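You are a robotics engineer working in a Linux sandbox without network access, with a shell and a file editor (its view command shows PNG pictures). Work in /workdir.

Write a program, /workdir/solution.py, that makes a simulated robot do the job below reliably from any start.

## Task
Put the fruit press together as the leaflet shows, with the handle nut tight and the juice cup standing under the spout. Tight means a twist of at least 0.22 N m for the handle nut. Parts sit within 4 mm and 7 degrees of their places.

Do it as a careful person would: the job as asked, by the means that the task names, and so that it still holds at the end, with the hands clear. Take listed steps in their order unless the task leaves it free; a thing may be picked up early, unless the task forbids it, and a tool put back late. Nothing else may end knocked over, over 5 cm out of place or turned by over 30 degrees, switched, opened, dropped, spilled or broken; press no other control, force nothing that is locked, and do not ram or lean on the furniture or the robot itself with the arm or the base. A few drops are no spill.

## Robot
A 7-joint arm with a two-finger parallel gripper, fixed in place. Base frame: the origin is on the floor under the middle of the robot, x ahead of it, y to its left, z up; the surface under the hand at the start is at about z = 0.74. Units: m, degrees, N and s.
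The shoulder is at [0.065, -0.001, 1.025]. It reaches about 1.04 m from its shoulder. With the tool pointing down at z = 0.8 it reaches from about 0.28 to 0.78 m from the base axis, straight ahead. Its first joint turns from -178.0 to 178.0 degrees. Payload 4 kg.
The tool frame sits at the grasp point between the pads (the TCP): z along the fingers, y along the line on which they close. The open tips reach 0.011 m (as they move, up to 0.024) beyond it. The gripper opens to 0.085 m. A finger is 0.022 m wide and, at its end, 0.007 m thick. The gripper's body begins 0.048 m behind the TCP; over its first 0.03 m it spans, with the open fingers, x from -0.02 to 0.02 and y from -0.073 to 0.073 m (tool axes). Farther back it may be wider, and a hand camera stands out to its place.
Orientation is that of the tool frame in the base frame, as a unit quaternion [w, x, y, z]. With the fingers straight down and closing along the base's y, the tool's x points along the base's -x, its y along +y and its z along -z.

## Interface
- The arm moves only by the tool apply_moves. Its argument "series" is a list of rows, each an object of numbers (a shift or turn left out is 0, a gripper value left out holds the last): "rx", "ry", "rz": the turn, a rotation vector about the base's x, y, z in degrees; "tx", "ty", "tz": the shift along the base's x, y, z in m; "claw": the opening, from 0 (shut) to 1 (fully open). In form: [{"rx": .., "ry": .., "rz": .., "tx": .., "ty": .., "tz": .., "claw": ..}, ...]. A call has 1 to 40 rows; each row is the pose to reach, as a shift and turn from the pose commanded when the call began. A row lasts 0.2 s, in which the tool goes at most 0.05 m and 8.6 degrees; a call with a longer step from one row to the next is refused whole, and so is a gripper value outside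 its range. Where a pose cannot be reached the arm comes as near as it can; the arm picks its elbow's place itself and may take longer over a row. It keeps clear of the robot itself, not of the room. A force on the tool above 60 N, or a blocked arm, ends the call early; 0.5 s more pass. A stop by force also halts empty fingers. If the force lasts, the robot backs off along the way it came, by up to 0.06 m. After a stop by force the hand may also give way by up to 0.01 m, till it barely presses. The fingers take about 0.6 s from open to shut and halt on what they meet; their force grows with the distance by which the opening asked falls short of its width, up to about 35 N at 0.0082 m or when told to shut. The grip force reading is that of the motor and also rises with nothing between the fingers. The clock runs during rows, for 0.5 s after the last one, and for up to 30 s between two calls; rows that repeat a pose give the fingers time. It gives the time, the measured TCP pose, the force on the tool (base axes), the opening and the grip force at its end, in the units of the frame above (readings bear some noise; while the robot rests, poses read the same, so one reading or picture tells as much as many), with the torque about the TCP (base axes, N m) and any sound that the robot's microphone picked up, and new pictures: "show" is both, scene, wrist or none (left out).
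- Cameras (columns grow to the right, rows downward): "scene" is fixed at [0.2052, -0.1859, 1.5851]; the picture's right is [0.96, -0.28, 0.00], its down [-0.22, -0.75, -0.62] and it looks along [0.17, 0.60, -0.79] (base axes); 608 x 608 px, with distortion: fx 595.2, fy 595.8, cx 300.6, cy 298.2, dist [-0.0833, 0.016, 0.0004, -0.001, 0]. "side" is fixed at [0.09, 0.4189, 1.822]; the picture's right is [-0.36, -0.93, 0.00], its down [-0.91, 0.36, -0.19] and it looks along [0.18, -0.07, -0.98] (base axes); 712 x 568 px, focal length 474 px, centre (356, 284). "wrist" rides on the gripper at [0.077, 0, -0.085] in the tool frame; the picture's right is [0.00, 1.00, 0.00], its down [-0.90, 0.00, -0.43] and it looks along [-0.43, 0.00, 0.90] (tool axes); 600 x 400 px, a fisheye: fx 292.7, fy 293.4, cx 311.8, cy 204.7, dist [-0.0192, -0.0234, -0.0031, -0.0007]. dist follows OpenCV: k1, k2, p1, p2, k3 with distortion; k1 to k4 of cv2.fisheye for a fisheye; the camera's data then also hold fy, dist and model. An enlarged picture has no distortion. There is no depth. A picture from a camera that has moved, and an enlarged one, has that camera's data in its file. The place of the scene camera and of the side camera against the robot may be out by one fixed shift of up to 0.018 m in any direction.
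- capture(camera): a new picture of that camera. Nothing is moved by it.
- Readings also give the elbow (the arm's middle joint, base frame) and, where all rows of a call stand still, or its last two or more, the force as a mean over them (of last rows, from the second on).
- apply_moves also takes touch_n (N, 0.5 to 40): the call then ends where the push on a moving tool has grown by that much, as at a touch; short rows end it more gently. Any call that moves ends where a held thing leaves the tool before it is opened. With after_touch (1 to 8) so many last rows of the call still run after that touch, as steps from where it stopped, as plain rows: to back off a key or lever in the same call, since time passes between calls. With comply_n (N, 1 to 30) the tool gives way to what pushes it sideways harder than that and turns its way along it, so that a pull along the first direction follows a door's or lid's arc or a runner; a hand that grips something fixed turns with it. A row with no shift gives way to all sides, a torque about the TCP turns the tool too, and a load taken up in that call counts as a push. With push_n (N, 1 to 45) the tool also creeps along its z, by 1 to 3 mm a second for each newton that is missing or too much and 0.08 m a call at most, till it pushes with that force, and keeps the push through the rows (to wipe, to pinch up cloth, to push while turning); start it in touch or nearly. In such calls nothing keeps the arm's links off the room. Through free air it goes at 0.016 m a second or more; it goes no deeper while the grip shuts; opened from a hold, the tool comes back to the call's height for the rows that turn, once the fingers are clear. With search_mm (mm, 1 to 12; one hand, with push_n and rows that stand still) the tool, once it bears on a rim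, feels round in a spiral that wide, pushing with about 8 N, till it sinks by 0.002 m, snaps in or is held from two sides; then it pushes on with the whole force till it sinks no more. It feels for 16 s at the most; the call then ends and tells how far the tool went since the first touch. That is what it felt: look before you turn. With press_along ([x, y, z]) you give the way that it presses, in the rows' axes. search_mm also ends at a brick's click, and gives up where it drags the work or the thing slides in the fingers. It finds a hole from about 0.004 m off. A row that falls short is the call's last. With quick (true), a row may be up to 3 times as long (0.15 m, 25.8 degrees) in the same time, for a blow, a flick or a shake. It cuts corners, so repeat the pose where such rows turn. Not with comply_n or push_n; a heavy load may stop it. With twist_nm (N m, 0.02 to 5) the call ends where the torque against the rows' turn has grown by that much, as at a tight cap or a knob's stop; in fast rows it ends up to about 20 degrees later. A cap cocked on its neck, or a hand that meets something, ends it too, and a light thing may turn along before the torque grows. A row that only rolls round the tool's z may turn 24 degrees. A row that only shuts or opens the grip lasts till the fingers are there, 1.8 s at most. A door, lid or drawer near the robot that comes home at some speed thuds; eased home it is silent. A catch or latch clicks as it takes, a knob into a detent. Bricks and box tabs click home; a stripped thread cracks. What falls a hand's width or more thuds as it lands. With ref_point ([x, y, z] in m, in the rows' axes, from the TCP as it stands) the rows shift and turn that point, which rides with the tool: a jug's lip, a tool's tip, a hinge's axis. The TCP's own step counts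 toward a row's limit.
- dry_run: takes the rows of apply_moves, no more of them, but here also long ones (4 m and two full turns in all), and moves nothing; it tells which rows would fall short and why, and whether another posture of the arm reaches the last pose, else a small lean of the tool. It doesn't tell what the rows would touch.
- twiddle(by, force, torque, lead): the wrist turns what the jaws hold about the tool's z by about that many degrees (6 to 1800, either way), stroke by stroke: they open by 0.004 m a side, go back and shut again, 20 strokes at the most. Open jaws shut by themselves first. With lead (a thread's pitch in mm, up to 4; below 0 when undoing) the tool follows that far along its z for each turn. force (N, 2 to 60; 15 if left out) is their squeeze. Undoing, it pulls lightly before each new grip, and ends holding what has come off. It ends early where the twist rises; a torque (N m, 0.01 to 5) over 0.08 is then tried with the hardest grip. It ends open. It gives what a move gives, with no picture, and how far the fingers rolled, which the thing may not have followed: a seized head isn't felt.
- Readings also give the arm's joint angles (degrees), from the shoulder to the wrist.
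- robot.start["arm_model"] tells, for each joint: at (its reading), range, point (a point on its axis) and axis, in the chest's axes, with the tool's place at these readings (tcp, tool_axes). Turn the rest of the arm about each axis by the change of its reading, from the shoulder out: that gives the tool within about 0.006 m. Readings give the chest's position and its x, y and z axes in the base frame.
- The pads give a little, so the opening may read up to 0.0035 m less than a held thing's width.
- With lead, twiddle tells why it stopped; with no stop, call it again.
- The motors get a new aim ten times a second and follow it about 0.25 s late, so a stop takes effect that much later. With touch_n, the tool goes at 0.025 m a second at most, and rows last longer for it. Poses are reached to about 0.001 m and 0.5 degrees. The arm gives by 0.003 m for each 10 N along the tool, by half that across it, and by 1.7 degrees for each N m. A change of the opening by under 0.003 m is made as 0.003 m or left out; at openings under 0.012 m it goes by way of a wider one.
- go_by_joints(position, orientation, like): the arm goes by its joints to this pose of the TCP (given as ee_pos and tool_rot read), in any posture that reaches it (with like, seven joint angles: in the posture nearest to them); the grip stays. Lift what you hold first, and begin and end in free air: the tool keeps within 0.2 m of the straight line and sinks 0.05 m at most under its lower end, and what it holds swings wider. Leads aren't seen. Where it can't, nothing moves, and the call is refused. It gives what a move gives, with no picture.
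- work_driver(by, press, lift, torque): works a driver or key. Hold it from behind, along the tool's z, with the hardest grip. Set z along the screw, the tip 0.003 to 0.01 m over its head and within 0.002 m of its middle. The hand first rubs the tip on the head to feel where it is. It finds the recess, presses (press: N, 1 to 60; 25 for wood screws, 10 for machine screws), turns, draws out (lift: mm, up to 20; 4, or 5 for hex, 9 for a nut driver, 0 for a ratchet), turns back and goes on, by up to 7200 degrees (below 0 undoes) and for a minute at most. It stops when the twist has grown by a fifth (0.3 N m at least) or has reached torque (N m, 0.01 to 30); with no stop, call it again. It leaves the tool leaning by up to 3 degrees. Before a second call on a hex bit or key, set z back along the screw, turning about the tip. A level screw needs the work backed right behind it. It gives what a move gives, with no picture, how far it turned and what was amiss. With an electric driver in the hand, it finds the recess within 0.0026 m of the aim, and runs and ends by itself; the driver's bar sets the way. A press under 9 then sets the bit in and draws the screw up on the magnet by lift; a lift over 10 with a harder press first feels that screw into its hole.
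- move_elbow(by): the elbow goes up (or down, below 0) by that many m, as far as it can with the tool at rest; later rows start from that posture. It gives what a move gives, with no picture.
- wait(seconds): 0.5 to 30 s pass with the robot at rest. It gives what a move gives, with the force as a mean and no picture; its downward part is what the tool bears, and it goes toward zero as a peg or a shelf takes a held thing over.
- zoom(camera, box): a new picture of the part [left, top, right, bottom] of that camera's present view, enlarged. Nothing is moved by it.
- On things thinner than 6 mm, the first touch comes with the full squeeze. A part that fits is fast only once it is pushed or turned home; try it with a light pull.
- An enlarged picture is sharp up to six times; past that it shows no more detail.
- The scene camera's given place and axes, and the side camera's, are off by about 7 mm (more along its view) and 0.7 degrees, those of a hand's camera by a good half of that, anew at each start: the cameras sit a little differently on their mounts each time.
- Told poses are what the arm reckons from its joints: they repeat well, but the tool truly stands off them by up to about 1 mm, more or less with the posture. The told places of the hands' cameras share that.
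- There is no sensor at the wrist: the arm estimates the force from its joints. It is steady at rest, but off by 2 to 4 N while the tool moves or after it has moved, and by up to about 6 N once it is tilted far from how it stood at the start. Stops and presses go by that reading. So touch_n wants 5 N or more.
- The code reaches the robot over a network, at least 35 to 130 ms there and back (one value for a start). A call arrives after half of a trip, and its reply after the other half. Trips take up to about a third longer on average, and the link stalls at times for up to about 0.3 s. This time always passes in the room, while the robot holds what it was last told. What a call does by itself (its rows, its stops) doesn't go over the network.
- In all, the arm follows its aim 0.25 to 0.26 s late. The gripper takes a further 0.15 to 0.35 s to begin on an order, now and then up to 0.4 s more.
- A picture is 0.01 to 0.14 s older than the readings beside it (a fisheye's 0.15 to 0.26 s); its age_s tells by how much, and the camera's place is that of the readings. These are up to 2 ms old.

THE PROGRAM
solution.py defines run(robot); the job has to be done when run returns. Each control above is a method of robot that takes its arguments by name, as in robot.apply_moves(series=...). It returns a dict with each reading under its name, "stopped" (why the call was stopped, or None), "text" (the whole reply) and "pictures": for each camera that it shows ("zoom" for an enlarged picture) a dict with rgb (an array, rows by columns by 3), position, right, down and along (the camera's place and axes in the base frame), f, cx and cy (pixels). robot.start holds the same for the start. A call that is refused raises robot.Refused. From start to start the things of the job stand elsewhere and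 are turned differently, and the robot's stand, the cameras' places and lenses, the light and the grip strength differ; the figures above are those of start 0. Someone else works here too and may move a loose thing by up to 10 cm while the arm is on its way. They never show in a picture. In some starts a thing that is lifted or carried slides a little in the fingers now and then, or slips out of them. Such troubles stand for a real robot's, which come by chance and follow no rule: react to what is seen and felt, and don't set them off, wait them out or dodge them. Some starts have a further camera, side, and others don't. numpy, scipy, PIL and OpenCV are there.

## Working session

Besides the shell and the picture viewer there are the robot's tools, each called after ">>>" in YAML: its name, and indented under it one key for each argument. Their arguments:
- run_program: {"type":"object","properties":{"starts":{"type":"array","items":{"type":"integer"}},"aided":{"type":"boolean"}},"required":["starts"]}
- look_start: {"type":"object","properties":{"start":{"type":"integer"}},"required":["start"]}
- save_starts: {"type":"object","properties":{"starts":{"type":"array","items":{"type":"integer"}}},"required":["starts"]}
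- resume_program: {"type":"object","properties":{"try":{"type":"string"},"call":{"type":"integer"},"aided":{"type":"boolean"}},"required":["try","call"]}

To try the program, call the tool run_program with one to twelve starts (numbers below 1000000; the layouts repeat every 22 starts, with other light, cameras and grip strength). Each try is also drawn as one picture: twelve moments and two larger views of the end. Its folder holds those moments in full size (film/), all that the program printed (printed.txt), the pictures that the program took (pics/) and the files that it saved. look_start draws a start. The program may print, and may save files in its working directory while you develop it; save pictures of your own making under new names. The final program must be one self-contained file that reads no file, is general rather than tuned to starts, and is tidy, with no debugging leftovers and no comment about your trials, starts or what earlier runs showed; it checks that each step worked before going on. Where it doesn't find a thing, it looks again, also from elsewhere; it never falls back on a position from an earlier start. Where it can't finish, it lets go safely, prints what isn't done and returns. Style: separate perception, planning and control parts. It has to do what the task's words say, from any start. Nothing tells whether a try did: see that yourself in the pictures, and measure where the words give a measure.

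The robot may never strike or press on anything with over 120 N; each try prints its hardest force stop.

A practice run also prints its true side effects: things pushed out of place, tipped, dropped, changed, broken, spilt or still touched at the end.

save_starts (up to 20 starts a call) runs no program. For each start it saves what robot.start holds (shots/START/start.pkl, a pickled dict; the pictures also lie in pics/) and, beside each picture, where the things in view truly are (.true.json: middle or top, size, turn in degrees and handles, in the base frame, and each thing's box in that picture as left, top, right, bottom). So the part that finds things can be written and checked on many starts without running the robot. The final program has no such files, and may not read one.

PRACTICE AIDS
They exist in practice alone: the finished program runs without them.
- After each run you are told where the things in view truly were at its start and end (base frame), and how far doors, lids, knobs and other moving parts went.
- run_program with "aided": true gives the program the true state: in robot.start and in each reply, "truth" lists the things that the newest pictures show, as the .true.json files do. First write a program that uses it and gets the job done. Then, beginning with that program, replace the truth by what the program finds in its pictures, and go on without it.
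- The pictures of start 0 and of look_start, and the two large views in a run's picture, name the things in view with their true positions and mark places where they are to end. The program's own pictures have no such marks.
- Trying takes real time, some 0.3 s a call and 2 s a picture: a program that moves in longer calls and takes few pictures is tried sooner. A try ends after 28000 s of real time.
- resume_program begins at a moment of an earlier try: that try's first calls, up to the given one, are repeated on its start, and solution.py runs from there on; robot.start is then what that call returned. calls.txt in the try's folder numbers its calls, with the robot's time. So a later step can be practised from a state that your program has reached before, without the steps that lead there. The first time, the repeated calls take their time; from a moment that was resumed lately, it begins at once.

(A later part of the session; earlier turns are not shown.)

```bash
cd /workdir; ls -la . src work runs; cat src/a_geometry.py
```

```text
.:
total 40
drwxr-xr-x  8 agent agent 4096 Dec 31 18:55 .
drwxr-xr-x 22 root  root  4096 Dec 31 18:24 ..
drwxr-xr-x  2 agent agent 4096 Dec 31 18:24 pics
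drwxr-xr-x  7 agent agent 4096 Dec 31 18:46 runs
drwxr-xr-x 22 agent agent 4096 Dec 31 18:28 shots
-rw-r--r--  1 agent agent 1679 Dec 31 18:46 solution.py
drwxr-xr-x  2 agent agent 4096 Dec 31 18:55 src
drwxr-xr-x  3 agent agent 4096 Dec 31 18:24 start0
drwxr-xr-x  3 agent agent 4096 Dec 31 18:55 work

runs:
total 28
drwxr-xr-x 7 agent agent 4096 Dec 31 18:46 .
drwxr-xr-x 8 agent agent 4096 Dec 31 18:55 ..
drwxr-xr-x 4 agent agent 4096 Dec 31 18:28 002_start0
drwxr-xr-x 4 agent agent 4096 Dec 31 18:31 003_start2
drwxr-xr-x 4 agent agent 4096 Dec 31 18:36 004_start2
drwxr-xr-x 4 agent agent 4096 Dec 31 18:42 005_start2
drwxr-xr-x 4 agent agent 4096 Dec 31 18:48 006_start2

src:
total 40
drwxr-xr-x 2 agent agent  4096 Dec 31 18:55 .
drwxr-xr-x 8 agent agent  4096 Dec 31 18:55 ..
-rw-r--r-- 1 agent agent  7597 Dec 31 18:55 a_geometry.py
-rw-r--r-- 1 agent agent  6511 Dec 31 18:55 b_models.py
-rw-r--r-- 1 agent agent 14680 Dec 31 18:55 c_vision.py

work:
total 6660
drwxr-xr-x 3 agent agent    4096 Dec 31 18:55 .
drwxr-xr-x 8 agent agent    4096 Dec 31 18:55 ..
drwxr-xr-x 2 agent agent    4096 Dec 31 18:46 __pycache__
-rw-r--r-- 1 agent agent     572 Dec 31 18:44 base.pkl
-rw-r--r-- 1 agent agent     552 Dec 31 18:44 base2.pkl
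-rw-r--r-- 1 agent agent    1236 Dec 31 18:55 dev.py
-rw-r--r-- 1 agent agent   28788 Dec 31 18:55 joined.py
-rw-r--r-- 1 agent agent    7490 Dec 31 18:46 lib0.py
-rw-r--r-- 1 agent agent     281 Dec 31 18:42 ls_log.py
-rw-r--r-- 1 agent agent 4043950 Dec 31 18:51 m.png
-rw-r--r-- 1 agent agent  554716 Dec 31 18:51 m1.png
-rw-r--r-- 1 agent agent    1593 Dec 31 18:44 m1.py
-rw-r--r-- 1 agent agent  793490 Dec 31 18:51 m2.png
-rw-r--r-- 1 agent agent    2234 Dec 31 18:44 m2.py
-rw-r--r-- 1 agent agent 1302650 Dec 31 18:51 m3.png
-rw-r--r-- 1 agent agent    2322 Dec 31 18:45 m3.py
-rw-r--r-- 1 agent agent     354 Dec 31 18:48 m4.py
-rw-r--r-- 1 agent agent    2599 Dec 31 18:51 m5.py
-rw-r--r-- 1 agent agent    1402 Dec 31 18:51 m6.py
-rw-r--r-- 1 agent agent    3893 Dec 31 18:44 meas.py
-rw-r--r-- 1 agent agent     766 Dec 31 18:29 mont.py
-rw-r--r-- 1 agent agent     429 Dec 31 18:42 show.py
-rw-r--r-- 1 agent agent    1459 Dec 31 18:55 t1.py
-rw-r--r-- 1 agent agent     714 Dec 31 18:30 tab.py
"""Assemble the fruit press with one arm and a parallel gripper.

The file has five parts: geometry, models of the parts and of the hand, perception,
planning, and control. Lengths are in metres and angles in degrees; poses are 4 x 4
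matrices in the robot's base frame unless their name says otherwise.
"""
from dataclasses import dataclass, field
from functools import cached_property, lru_cache

import cv2
import numpy as np
from scipy.spatial.transform import Rotation

MM = 0.001
UP = np.array([0.0, 0.0, 1.0])


# ======================================================================================
# Geometry
# ======================================================================================

def frame(rotation, position):
    pose = np.eye(4)
    pose[:3, :3], pose[:3, 3] = rotation, position
    return pose


def shift(x=0.0, y=0.0, z=0.0):
    return frame(np.eye(3), (x, y, z))


def turn(axis, degrees):
    vector = np.radians(degrees) * np.eye(3)["xyz".index(axis)]
    return frame(cv2.Rodrigues(vector)[0], 0.0)


def inverse(pose):
    return frame(pose[:3, :3].T, -pose[:3, :3].T @ pose[:3, 3])


def moved(pose, points):
    return points @ pose[:3, :3].T + pose[:3, 3]


def raised(pose, height):
    return shift(z=height) @ pose


def nudged(pose, change, pivot=np.zeros(3)):
    """The pose shifted and turned (radians) along its own axes, about a point of its own."""
    rotation = cv2.Rodrigues(np.asarray(change[3:], float))[0]
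    return pose @ frame(rotation, change[:3] + pivot - rotation @ pivot)


def unit(vectors):
    return vectors / (np.linalg.norm(vectors, axis=-1, keepdims=True) + 1e-12)


def wrapped(degrees, period=360.0):
    return (degrees + period / 2) % period - period / 2


def bearing(vector):
    return np.degrees(np.arctan2(vector[1], vector[0]))


def compass(degrees):
    return np.array([np.cos(np.radians(degrees)), np.sin(np.radians(degrees)), 0.0])


def angle_between(a, b):
    return np.degrees(np.arccos(np.clip(unit(a) @ unit(b), -1.0, 1.0)))


def rotation_between(a, b):
    """Rotation vector in degrees, along the base's axes, that turns pose a into pose b."""
    return Rotation.from_matrix(b[:3, :3] @ a[:3, :3].T).as_rotvec(degrees=True)


def distance(a, b):
    return np.linalg.norm(a[:3, 3] - b[:3, 3])


def blend(a, b, share):
    rotation = cv2.Rodrigues(np.radians(rotation_between(a, b)) * share)[0]
    return frame(rotation @ a[:3, :3], a[:3, 3] + share * (b[:3, 3] - a[:3, 3]))


def pointing_down(azimuth, lean):
    """Tool pose with the camera side toward the azimuth and the tips leaning that way."""
    return turn("z", azimuth) @ turn("x", 180.0) @ turn("y", lean)


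def steps(low, high, spacing):
    return np.linspace(low, high, int(np.ceil((high - low) / spacing)) + 1)


def slab_crossing(start, way, half):
    """Interval of t in which start + t * way lies within +-half."""
    way = np.where(np.abs(way) < 1e-9, 1e-9, way)
    a, b = (-half - start) / way, (half - start) / way
    return np.minimum(a, b), np.maximum(a, b)


def circle_crossing(start, way, radius):
    """Interval of t in which start + t * way lies within the radius round the z axis."""
    a = (way[:, :2] ** 2).sum(1) + 1e-12
    b = (start[:, :2] * way[:, :2]).sum(1) / a
    root = np.sqrt(np.maximum(b * b - ((start[:, :2] ** 2).sum(1) - radius ** 2) / a, 0.0))
    return -b - root, -b + root


@dataclass
class Box:
    pose: np.ndarray
    half: np.ndarray

    def at(self, pose):
        return Box(pose @ self.pose, self.half)

    def cuts(self, points, eye, margin):
        start = moved(inverse(self.pose), points)
        way = moved(inverse(self.pose), eye) - start
        enter, leave = slab_crossing(start, way, self.half + margin)
        return np.minimum(leave.min(1), 1.0) > np.maximum(enter.max(1), 0.0)

    def surface(self, spacing):
        grid = np.stack(np.meshgrid(*[steps(-h, h, spacing) for h in self.half]), -1).reshape(-1, 3)
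        return moved(self.pose, grid[(np.abs(grid) > self.half - 1e-9).any(1)])


@dataclass
class Tube:
    pose: np.ndarray
    inner: float
    outer: float
    half: float

    def at(self, pose):
        return Tube(pose @ self.pose, self.inner, self.outer, self.half)

    def cuts(self, points, eye, margin):
        start = moved(inverse(self.pose), points)
        way = moved(inverse(self.pose), eye) - start
        low, high = slab_crossing(start[:, 2], way[:, 2], self.half + margin)
        enter, leave = circle_crossing(start, way, self.outer + margin)
        enter = np.maximum(np.maximum(enter, low), 0.0)
        leave = np.minimum(np.minimum(leave, high), 1.0)
        hole_in, hole_out = circle_crossing(start, way, max(self.inner - margin, 0.0))
        return (leave > enter) & ((enter < hole_in) | (leave > hole_out))

    def surface(self, spacing):
        rims = {(r, z) for r in steps(self.inner, self.outer, spacing) for z in (-self.half, self.half)}
        rims |= {(r, z) for r in (self.inner, self.outer) for z in steps(-self.half, self.half, spacing)}
        points = []
        for radius, z in sorted(rims):
            angles = steps(0.0, 2 * np.pi, spacing / max(radius, spacing))[1:]
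            points.append(np.c_[radius * np.cos(angles), radius * np.sin(angles), np.full(len(angles), z)])
        return moved(self.pose, np.vstack(points))


def box(x, y, z):
    """A box from its ranges in mm."""
    ranges = np.array([x, y, z], float) * MM
    return Box(shift(*ranges.mean(1)), np.abs(ranges[:, 1] - ranges[:, 0]) / 2)


def tube(inner, outer, low, high, x=0.0, y=0.0):
    """An upright tube from its measures in mm."""
    return Tube(shift(x * MM, y * MM, (low + high) / 2 * MM), inner * MM, outer * MM, (high - low) / 2 * MM)


def rim(radius, z, count, x=0.0, y=0.0):
    """Points (columns 0-2) and tangents (columns 3-5) of a level circle given in mm."""
    angles = np.linspace(0.0, 2 * np.pi, count, endpoint=False)
    cos, sin = np.cos(angles), np.sin(angles)
    return np.c_[(x + radius * cos) * MM, (y + radius * sin) * MM, np.full(count, z * MM), -sin, cos, 0 * cos]


def line(start, end, count):
    """Points and tangents of a straight edge given in mm."""
    start, end = np.array(start, float) * MM, np.array(end, float) * MM
    shares = (np.arange(count)[:, None] + 0.7) / (count + 0.4)
    return np.c_[start + shares * (end - start), np.tile(unit(end - start), (count, 1))]


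def rectangle(x, y, z, along_x, along_y):
    return np.vstack([line((x[0], side, z), (x[1], side, z), along_x) for side in y]
                     + [line((side, y[0], z), (side, y[1], z), along_y) for side in x])


def moved_edges(pose, edges):
    return np.c_[moved(pose, edges[:, :3]), edges[:, 3:] @ pose[:3, :3].T]


def rod_outline(start, end, radius, count, eye):
    """The two edges of a round rod (in mm) as seen from the eye."""
    axis = line(start, end, count)
    toward = eye - axis[:, :3]
    toward -= (toward * axis[:, 3:]).sum(1, keepdims=True) * axis[:, 3:]
    sine = np.minimum(radius * MM / (np.linalg.norm(toward, axis=1, keepdims=True) + 1e-9), 1.0)
    ahead, aside = unit(toward) * sine, np.cross(axis[:, 3:], unit(toward)) * np.sqrt(1 - sine ** 2)
    return np.vstack([np.c_[axis[:, :3] + radius * MM * (ahead + side * aside), axis[:, 3:]] for side in (1, -1)])


def ball_outline(centre, radius, count, eye):
    centre = np.array(centre, float) * MM
    toward = unit(eye - centre)
    aside = unit(np.cross(toward, np.eye(3)[np.argmin(np.abs(toward))]))
    return moved_edges(frame(np.c_[aside, np.cross(toward, aside), toward], centre), rim(radius, 0.0, count))
```

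```bash
cd /workdir; cat src/b_models.py; cat src/c_vision.py
```

```text
# ======================================================================================
# Models of the parts (in mm, the origin under each part's middle) and of the hand
# ======================================================================================

@dataclass(eq=False)
class Shape:
    name: str
    height: float
    solids: list                                # what hides edges and what the hand must miss
    edges: list                                 # sharp edges
    rods: list = field(default_factory=list)    # round rods and balls, whose outline depends on the view
    balls: list = field(default_factory=list)
    period: float = 0.0                         # turn after which it looks the same; 0 if it is round
    lead: int = 2                               # so many of the first edges serve to spot it from above

    @cached_property
    def pivot(self):
        return self.edges[0][:, :3].mean(0)

    @cached_property
    def cloud(self):
        return np.vstack([solid.surface(4 * MM) for solid in self.solids])

    def outline(self, eye):
        return np.vstack(self.edges + [rod_outline(*rod, eye) for rod in self.rods]
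                         + [ball_outline(*ball, eye) for ball in self.balls])


PAN_FLOOR, BOARD_TOP, SPINDLE_TOP, PIN_TOP = 72 * MM, 14 * MM, 198 * MM, 92.5 * MM
CUP_MARK = np.array([0.0, -132 * MM, BOARD_TOP])
SLOT_RADIUS, SLOT_COUNT = 52 * MM, 10
MAT_THICKNESS = 8 * MM
THREAD_PITCH = 4 * MM

BASE = Shape(
    "press base", SPINDLE_TOP,
    solids=[tube(88, 92, 72.3, 82.5), tube(0, 90, 70, 72), tube(0, 7, 72, 196), tube(0, 4, 72, 91, x=76),
            tube(0, 4, 72, 91, x=-76), box((-4.5, 4.5), (-120, -92), (62, 78)),
            box((-100, 100), (-168, 100), (10, 14))],
    edges=[rim(92, 82.3, 100), rim(88, 82.5, 60), rim(92, 72.5, 60), rim(5, 198, 16), rim(7, 196, 16),
           rim(2.5, 92.6, 8, x=76), rim(2.5, 92.6, 8, x=-76), rim(4, 91, 12, x=76), rim(4, 91, 12, x=-76),
           rim(28, 14.2, 30, y=-132), rim(31, 14.2, 30, y=-132)],
    rods=[((0, 0, 110), (0, 0, 192), 7, 12), ((0, -95, 74), (0, -110, 72), 4.2, 6)],
    period=360.0)

RING = Shape(
    "socket ring", 16 * MM,
    solids=[tube(43.5, 63.7, 0, 16), tube(4.9, 9.1, 0, 8, x=76), tube(4.9, 9.1, 0, 8, x=-76),
            box((63, 68), (-5, 5), (0, 8)), box((-68, -63), (-5, 5), (0, 8))],
    edges=[rim(63.7, 16, 70), rim(43.5, 16, 50)]
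    + [rim(radius, 7.8, 16, x=x) for radius in (4.9, 9.1) for x in (76, -76)]
    + [moved_edges(turn("z", 36 * k), rectangle((46.5, 57.5), (-12.5, 12.5), 16, 4, 6)) for k in range(SLOT_COUNT)],
    period=180.0)

HOOP = Shape(
    "top hoop", 17 * MM,
    solids=[tube(47.7, 62.7, 12, 17), tube(60, 62.7, 0, 12)],
    edges=[rim(62.7, 16.8, 100), rim(47.7, 16.8, 100), rim(62.7, 0.3, 50)])

DISC = Shape(
    "drain disc", 24 * MM,
    solids=[tube(8, 42, 0, 6), tube(8, 14, 6, 24)],
    edges=[rim(42, 5.9, 90), rim(14, 23.9, 40), rim(8, 23.9, 30)], lead=3)

PLATE = Shape(
    "pressing plate", 28 * MM,
    solids=[tube(8, 44.4, 0, 13), tube(8, 17, 13, 28)],
    edges=[rim(44.4, 13, 90), rim(8, 28, 36), rim(17, 28, 36), rim(44.4, 0.3, 50)])

STAVE = Shape(
    "stave", 75 * MM,
    solids=[box((-12, 12), (-5, 5), (1.5, 73.5))],
    edges=[rectangle((-12, 12), (-5, 5), 73.5, 12, 6), rectangle((-10.5, 10.5), (-3.5, 3.5), 75, 8, 3),
           rectangle((-12, 12), (-5, 5), 1.5, 12, 8)]
    + [line((x, y, 2), (x, y, 73), 18) for x in (-12, 12) for y in (-5, 5)],
    period=180.0, lead=1)

SPACER = Shape(
    "spacer block", 16 * MM,
    solids=[tube(8, 23.5, 1, 14.8), tube(9.5, 23.5, 0, 16)],
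    edges=[rim(23.5, 15.8, 80), rim(8, 14.6, 30), rim(9.5, 15.9, 24), rim(23.5, 0.3, 50), rim(8, 1.3, 20)])

WASHER = Shape(
    "washer", 8 * MM,
    solids=[tube(8, 21, 0.5, 7.3)],
    edges=[rim(21, 7.4, 80), rim(8, 7, 30), rim(21, 0.6, 50), rim(8, 1, 20)])

NUT = Shape(
    "handle nut", 27 * MM,
    solids=[tube(0, 15.2, 0, 26.3), box((-40, 40), (-2.8, 2.8), (11, 17)),
            box((42, 53), (-5.5, 5.5), (9, 19)), box((-53, -42), (-5.5, 5.5), (9, 19))],
    edges=[rim(15.2, 26.3, 50), rim(15.2, 0.5, 30)],
    rods=[((17, 0, 14), (38, 0, 14), 4.2, 10), ((-17, 0, 14), (-38, 0, 14), 4.2, 10),
          ((0, 0, 2), (0, 0, 25), 15.2, 6)],
    balls=[((47.2, 0, 14), 8.2, 28), ((-47.2, 0, 14), 8.2, 28)],
    period=180.0, lead=1)

CUP = Shape(
    "juice cup", 44 * MM,
    solids=[tube(23, 26, 0, 43.6), tube(0, 23, 0, 3)],
    edges=[rim(26, 43.6, 80), rim(23, 43.6, 80), rim(26, 0.5, 40)],
    rods=[((0, 0, 3), (0, 0, 41), 26, 12)])

KIT = {RING: 1, DISC: 1, STAVE: SLOT_COUNT, HOOP: 1, PLATE: 1, SPACER: 3, WASHER: 1, NUT: 1, CUP: 1}
RACK = box((-34, 34), (-10, 10), (0, 20))       # the piece of the rack round one stave

OPEN_GAP = 85 * MM
PAD_HALF_WIDTH = 11 * MM
PALM_DEPTH = 48 * MM


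def tip_reach(gap):
    """How far the finger tips stand beyond the TCP: the links swing forward as they close."""
    swing = 37 * MM - (OPEN_GAP - gap) / 2
    return np.sqrt((57.5 * MM) ** 2 - swing ** 2) - 33 * MM


def link(start, end, half_width):
    """A finger link between two pivots given as (y, z) in mm."""
    start, end = np.array(start) * MM, np.array(end) * MM
    pose = shift(0.0, *(start + end) / 2) @ turn("x", bearing(end - start))
    return Box(pose, np.array([half_width * MM, np.linalg.norm(end - start) / 2 + 5 * MM, 6.5 * MM]))


@lru_cache(maxsize=None)
def hand_boxes(gap_mm):
    """The gripper, its camera and the wrist as boxes in the tool frame; the pads come first."""
    inner, tip = gap_mm / 2, tip_reach(gap_mm * MM) / MM
    closed = 1 - gap_mm * MM / OPEN_GAP
    knuckle, heel = (64 - 6 * closed ** 2, -90 + 25 * closed), (inner + 25.5, tip - 52)
    finger = [box((-11, 11), (inner, inner + 6.5), (tip - 37.5, tip)),
              box((-7.5, 7.5), (inner + 6.5, inner + 13), (tip - 40, tip - 6.5)),
              box((-14, 14), (inner + 1, inner + 27), (tip - 57, tip - 39)),
              link((12.7, -77), (inner + 7.5, tip - 45.5), 19.5), link(heel, knuckle, 14),
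              link((31, -84), knuckle, 5)]
    body = [box((-15, 15), (-27, 27), (-66, -48)), box((-15, 15), (-42, 42), (-102, -66)),
            box((-38, 38), (-38, 38), (-165, -101)), box((-54, -30), (-14, 14), (-124, -83)),
            box((38, 70), (-7, 7), (-127, -102)), box((35, 79), (-48, 48), (-172, -135)),
            box((-46, 46), (-46, 46), (-355, -165)), box((66, 100), (-14, 14), (-118, -83))]
    return [side for part in finger for side in (part, part.at(turn("z", 180.0)))] + body


# ======================================================================================
# Perception: pictures, and fitting the models' edges to them
# ======================================================================================

def camera_pose(picture):
    axes = np.array([picture["right"], picture["down"], picture["along"]], float).T
    return frame(Rotation.from_matrix(axes).as_matrix(), picture["position"])


class View:
    """An undistorted picture with the pose of its camera and of the hand in front of it."""

    def __init__(self, picture, mount=np.eye(4), tool=None, gap=OPEN_GAP):
        self.told, self.mount, self.tool, self.gap = camera_pose(picture), mount, tool, gap
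        self.focal, self.centre = picture["f"], np.array([picture["cx"], picture["cy"]], float)
        lab = cv2.cvtColor(np.asarray(picture["rgb"], np.float32) / 255, cv2.COLOR_RGB2Lab)
        self.lab = cv2.GaussianBlur(lab, (0, 0), 0.9)
        self.size = np.array(lab.shape[1::-1])
        self._fields = {}

    @property
    def pose(self):
        return self.told @ self.mount

    @property
    def eye(self):
        return self.pose[:3, 3]

    @cached_property
    def hand(self):
        """The hand's boxes that can hide something from its own camera."""
        return [] if self.tool is None else [b.at(self.tool) for b in hand_boxes(round(self.gap / MM))[:-6]]

    def project(self, points, pose=None):
        local = moved(inverse(self.pose if pose is None else pose), points)
        return local[..., :2] / np.maximum(local[..., 2:], 1e-3) * self.focal + self.centre

    def contains(self, pixels, border=4):
        return ((pixels > border) & (pixels < self.size - 1 - border)).all(-1)

    def on_level(self, pixel, z):
        way = self.pose[:3, :3] @ np.r_[(pixel - self.centre) / self.focal, 1.0]
        return self.eye + way * (z - self.eye[2]) / way[2]

    def pixel_size(self, point):
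        return moved(inverse(self.pose), point)[2] / self.focal

    def sample(self, image, pixels, method=cv2.INTER_LINEAR):
        pixels = np.asarray(pixels, np.float32)
        return cv2.remap(image, pixels[..., 0], pixels[..., 1], method)

    def edge_normals(self, edges):
        pixels = self.project(edges[..., :3])
        along = unit(self.project(edges[..., :3] + 1e-4 * edges[..., 3:]) - pixels)
        return pixels, along[..., ::-1] * [-1.0, 1.0]

    @cached_property
    def _gradients(self):
        return [cv2.Sobel(self.lab, cv2.CV_32F, *order, ksize=3) / 8 for order in ((1, 0), (0, 1))]

    @cached_property
    def faint(self):
        """The contrast of an edge that stands just clear of the picture's grain."""
        dx, dy = self._gradients
        return max(3 * float(np.percentile(np.sqrt((dx ** 2 + dy ** 2).sum(2))[::3, ::3], 40)), 1.0)

    def edge_field(self, blur):
        """Thinned edges as cosine and sine of twice their direction, spread over blur pixels."""
        if not self._fields:
            dx, dy = self._gradients
            cos, sin = (dx * dx - dy * dy).sum(2), 2 * (dx * dy).sum(2)
            power = np.hypot(cos, sin) + 1e-9
            angle = np.arctan2(sin, cos) / 2
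            grid = np.stack(np.meshgrid(*map(np.arange, self.size)), -1)
            across = np.stack([np.cos(angle), np.sin(angle)], -1)
            ridge = (power >= self.sample(power, grid + across)) & (power > self.sample(power, grid - across))
            self._fields[0] = np.stack([cos, sin], -1) * (ridge / (power + (1.5 * self.faint) ** 2))[..., None]
        if blur not in self._fields:
            self._fields[blur] = cv2.GaussianBlur(self._fields[0], (0, 0), blur) * np.float32(2.2 * blur)
        return self._fields[blur]

    def find_edges(self, pixels, normals, reach):
        """For each pixel the offset along its normal to the likeliest edge, and that edge's weight."""
        offsets = np.arange(-reach - 1.5, reach + 1.6, 0.5)
        rays = pixels[:, None] + offsets[:, None] * normals[:, None]
        aside = (normals[:, ::-1] * [-1.0, 1.0])[:, None]
        colours = sum(self.sample(self.lab, rays + k * aside, cv2.INTER_CUBIC) for k in (-2, 0, 2)) / 3
        slope = np.linalg.norm(colours[:, 2:] - colours[:, :-2], axis=2)
        before, here, after = slope[:, :-2], slope[:, 1:-1], slope[:, 2:]
        weight = here ** 2 / (here ** 2 + self.faint ** 2) * ((here > before) & (here >= after))
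        best = (weight * here ** 0.25 * np.exp(-(offsets[2:-2] / reach) ** 2)).argmax(1)
        pick = np.arange(len(pixels)), best
        bend = np.minimum(before[pick] - 2 * here[pick] + after[pick], -1e-6)
        between = np.clip(0.5 * (before[pick] - after[pick]) / bend, -0.5, 0.5)
        return offsets[2:-2][best] + 0.5 * between, weight[pick]


@dataclass
class Fit:
    pose: np.ndarray
    support: float      # share of the edges in sight that the pictures bear out
    seen: float         # number of edge points in sight, for each picture


def spread(level=0.0, height=0.0, tilt=0.0, yaw=0.0):
    """Standard deviations of a pose along and about its own axes, from mm and degrees."""
    return np.r_[np.array([level, level, height]) * MM, np.radians([tilt, tilt, yaw])] + 1e-6


def visible_edges(shape, pose, view, blockers):
    """The shape's edge points, in its own frame, that the view can show."""
    eye = moved(inverse(pose), view.eye)
    edges = shape.outline(eye)
    edges = edges[view.contains(view.project(moved(pose, edges[:, :3])))]
    points = moved(pose, edges[:, :3])
    hidden = np.zeros(len(edges), bool)
    for solid in shape.solids:
        hidden |= solid.cuts(edges[:, :3], eye, -0.4 * MM)
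    for solid in view.hand + list(blockers):
        hidden |= solid.cuts(points, view.eye, 0.8 * MM)
    return edges[~hidden]


def agreement(view, edges, poses, blur):
    """How well the edges lie on the picture's, for each of many poses."""
    placed = np.einsum("hij,nkj->hnki", poses[:, :3, :3], edges.reshape(-1, 2, 3))
    placed[:, :, 0] += poses[:, None, :3, 3]
    pixels, normals = view.edge_normals(placed.reshape(len(poses), -1, 6))
    found = view.sample(view.edge_field(blur), pixels)
    x, y = normals[..., 0], normals[..., 1]
    return (found[..., 0] * (x * x - y * y) + found[..., 1] * 2 * x * y).sum(1)


def search(shape, guess, views, scatter, blockers, keep):
    """The few most promising poses round a guess, by a narrowing random search."""
    random = np.random.default_rng(0)
    sights = [(view, visible_edges(shape, guess, view, blockers)) for view in views]
    sights = [(view, edges[::len(edges) // 160 + 1]) for view, edges in sights if len(edges)]
    if not sights:
        return [guess]
    stride = max(scatter[:3].max(), MM) / min(view.pixel_size(moved(guess, shape.pivot)) for view in views)
    elite = np.zeros((1, 6))
    for scale in (1.0, 0.4, 0.15, 0.06):
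        changes = elite[np.arange(900) % len(elite)]
        changes[len(elite):] += random.normal(size=(900 - len(elite), 6)) * scatter * scale
        local = np.tile(np.eye(4), (len(changes), 1, 1))
        local[:, :3, :3] = Rotation.from_rotvec(changes[:, 3:]).as_matrix()
        local[:, :3, 3] = changes[:, :3] + shape.pivot - local[:, :3, :3] @ shape.pivot
        blur = 1.5 * 2 ** int(np.clip(round(np.log2(stride * scale / 4.5)), 0, 3))
        scores = sum(agreement(view, edges, guess @ local, blur) for view, edges in sights)
        order = list(np.argsort(-scores)[:200])
        chosen = []
        while order and len(chosen) < 24:
            chosen.append(order[0])
            apart = np.linalg.norm((changes[order] - changes[order[0]]) / scatter, axis=1)
            order = [index for index, gap in zip(order, apart) if gap > max(scale, 0.25)]
        elite = changes[chosen]
    return [nudged(guess, change, shape.pivot) for change in elite[:keep]]


def match(shape, pose, view, blockers, reach):
    """The visible edge points with the picture's edges next to them: points, pixels, normals, weights."""
    edges = visible_edges(shape, pose, view, blockers)
    if not len(edges):
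        return edges[:, :3], np.zeros((0, 2)), np.zeros((0, 2)), np.zeros(0)
    pixels, normals = view.edge_normals(moved_edges(pose, edges))
    offsets, weights = view.find_edges(pixels, normals, reach)
    return edges[:, :3], pixels + offsets[:, None] * normals, normals, weights


def misfit(view, matches, pose, camera=None):
    points, pixels, normals, _ = matches
    return ((view.project(moved(pose, points), camera) - pixels) * normals).sum(1)


def settle(residuals, weights, start, scatter, tolerance):
    """Robust least squares, with a prior that keeps the unknowns near zero."""
    values = start.copy()
    # Points on one edge err together, so all of them count as a few dozen measurements.
    trust = 40.0 / max(weights.sum(), 40.0) / 0.35 ** 2
    errors = residuals(values)
    slopes = np.array([(residuals(values + step) - errors) / 1e-5 for step in 1e-5 * np.eye(len(values))]).T
    for _ in range(5):
        left = errors + slopes @ (values - start)
        weighted = slopes.T * (trust * weights / (1 + (left / tolerance) ** 2) ** 2)
        values -= np.linalg.solve(weighted @ slopes + np.diag(scatter ** -2.0), weighted @ left + values / scatter ** 2)
    return values


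def assess(shape, pose, views, blockers=()):
    borne, seen = 0.0, 0
    for view in views:
        matches = match(shape, pose, view, blockers, 2.0)
        allowed = max(1.0, 0.3 * MM / view.pixel_size(moved(pose, shape.pivot)))
        borne += (matches[3] * np.exp(-(misfit(view, matches, pose) / allowed) ** 2)).sum()
        seen += len(matches[0])
    return Fit(pose, borne / max(seen, 25), seen / len(views))


def polish(shape, start, guess, views, scatter, blockers):
    """Pull the edges from the start pose onto those of the pictures; the guess is the prior."""
    local = inverse(guess) @ start
    change = np.r_[moved(local, shape.pivot) - shape.pivot, Rotation.from_matrix(local[:3, :3]).as_rotvec()]
    for reach in (5.0, 3.0, 2.0):
        found = [match(shape, nudged(guess, change, shape.pivot), view, blockers, reach) for view in views]

        def residuals(values):
            pose = nudged(guess, values, shape.pivot)
            return np.concatenate([misfit(view, matches, pose) for view, matches in zip(views, found)])

        change = settle(residuals, np.concatenate([m[3] for m in found]), change, scatter, 0.6 * reach)
    return assess(shape, nudged(guess, change, shape.pivot), views, blockers)


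def locate(shape, guess, views, scatter, blockers=(), tries=3):
    """The pose near the guess at which the shape's edges fit the pictures best."""
    if not shape.period:
        scatter = np.r_[scatter[:5], 1e-6]
    starts = search(shape, guess, views, scatter, blockers, tries)
    return max((polish(shape, start, guess, views, scatter, blockers) for start in starts),
               key=lambda fit: fit.support)


def best_yaw(shape, pose, view, count=1):
    """The pose turned about its axis to where the shape agrees best with the picture."""
    edges = shape.outline(moved(inverse(pose), view.eye))
    poses = np.array([pose @ turn("z", yaw) for yaw in np.arange(0.0, shape.period, 1.5)])
    scores = agreement(view, edges, poses, 1.5)
    peaks = np.flatnonzero((scores >= np.roll(scores, 1)) & (scores >= np.roll(scores, -1)))
    return list(poses[peaks[np.argsort(-scores[peaks])[:count]]])


def calibrate(views, poses):
    """The wrist camera's true seat and the base's pose, from the base as each view alone shows it."""
    guess, values = poses[0], np.zeros(12)
    scatter = np.r_[spread(20, 20, 0.15, 5), spread(6, 6, 0.6, 0.6)]
    mounts = [view.mount for view in views]
    for reach in (2.0, 3.0, 2.0, 2.0):
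        found = [match(BASE, pose, view, (), reach) for view, pose in zip(views, poses)]

        def residuals(trial):
            pose, mount = nudged(guess, trial[:6]), nudged(np.eye(4), trial[6:])
            return np.concatenate([misfit(view, m, pose, view.told @ mount) for view, m in zip(views, found)])

        for tolerance in (30.0, 5.0, 1.5):
            values = settle(residuals, np.concatenate([m[3] for m in found]), values, scatter, tolerance)
        poses = [nudged(guess, values[:6])] * len(views)
        for view in views:
            view.mount = nudged(np.eye(4), values[6:])
    mount, support = views[0].mount, min(assess(BASE, poses[0], [view]).support for view in views)
    for view, before in zip(views, mounts):
        view.mount = before
    return mount, Fit(poses[0], support, 0.0)


class TopView:
    """A picture redrawn as seen from straight above, for sliding a part's outline across it."""
    CELL, MARGIN = 1.25 * MM, 80

    def __init__(self, view, level):
        self.view = view
        self.middle = view.on_level(view.size / 2, level)
        self.count = int(min(view.size[0] * view.pixel_size(self.middle), 0.6) * 0.7 / self.CELL)
        line_of_cells = np.arange(-self.count - self.MARGIN, self.count + self.MARGIN + 1) * self.CELL
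        self.grid = np.stack(np.meshgrid(line_of_cells, line_of_cells), -1) + self.middle[:2]
        self._layers = {}

    def layer(self, z):
        if z not in self._layers:
            pixels = self.view.project(np.dstack([self.grid, np.full(self.grid.shape[:2], z)]))
            self._layers[z] = cv2.split(self.view.sample(self.view.edge_field(2.0), pixels))
        return self._layers[z]

    def scores(self, edges):
        """Mean agreement of the edges (x and y from the part's middle, z as it is) at every cell."""
        _, normals = self.view.edge_normals(edges + np.r_[self.middle[:2], 0, 0, 0, 0])
        side = 2 * self.count + 1
        total = np.zeros((side, side), np.float32)
        for point, (x, y) in zip(edges, normals):
            column, row = np.round(point[:2] / self.CELL).astype(int) + self.MARGIN
            for layer, factor in zip(self.layer(round(point[2], 3)), (x * x - y * y, 2 * x * y)):
                total = cv2.scaleAdd(layer[row:row + side, column:column + side], factor, total)
        return total / len(edges)

    def spot(self, edges, poses, count):
        """The best places for the edges when they lie in one of the given poses, shifted sideways."""
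        stack = np.array([self.scores(moved_edges(pose, edges)) for pose in poses])
        best = stack.max(0)
        rows, columns = np.nonzero((best >= cv2.dilate(best, np.ones((13, 13)))) & (best > 0.12))
        order = np.argsort(-best[rows, columns])[:count]
        return [(best[r, c], shift(*self.grid[r + self.MARGIN, c + self.MARGIN]) @ poses[stack[:, r, c].argmax()])
                for r, c in zip(rows[order], columns[order])]
```

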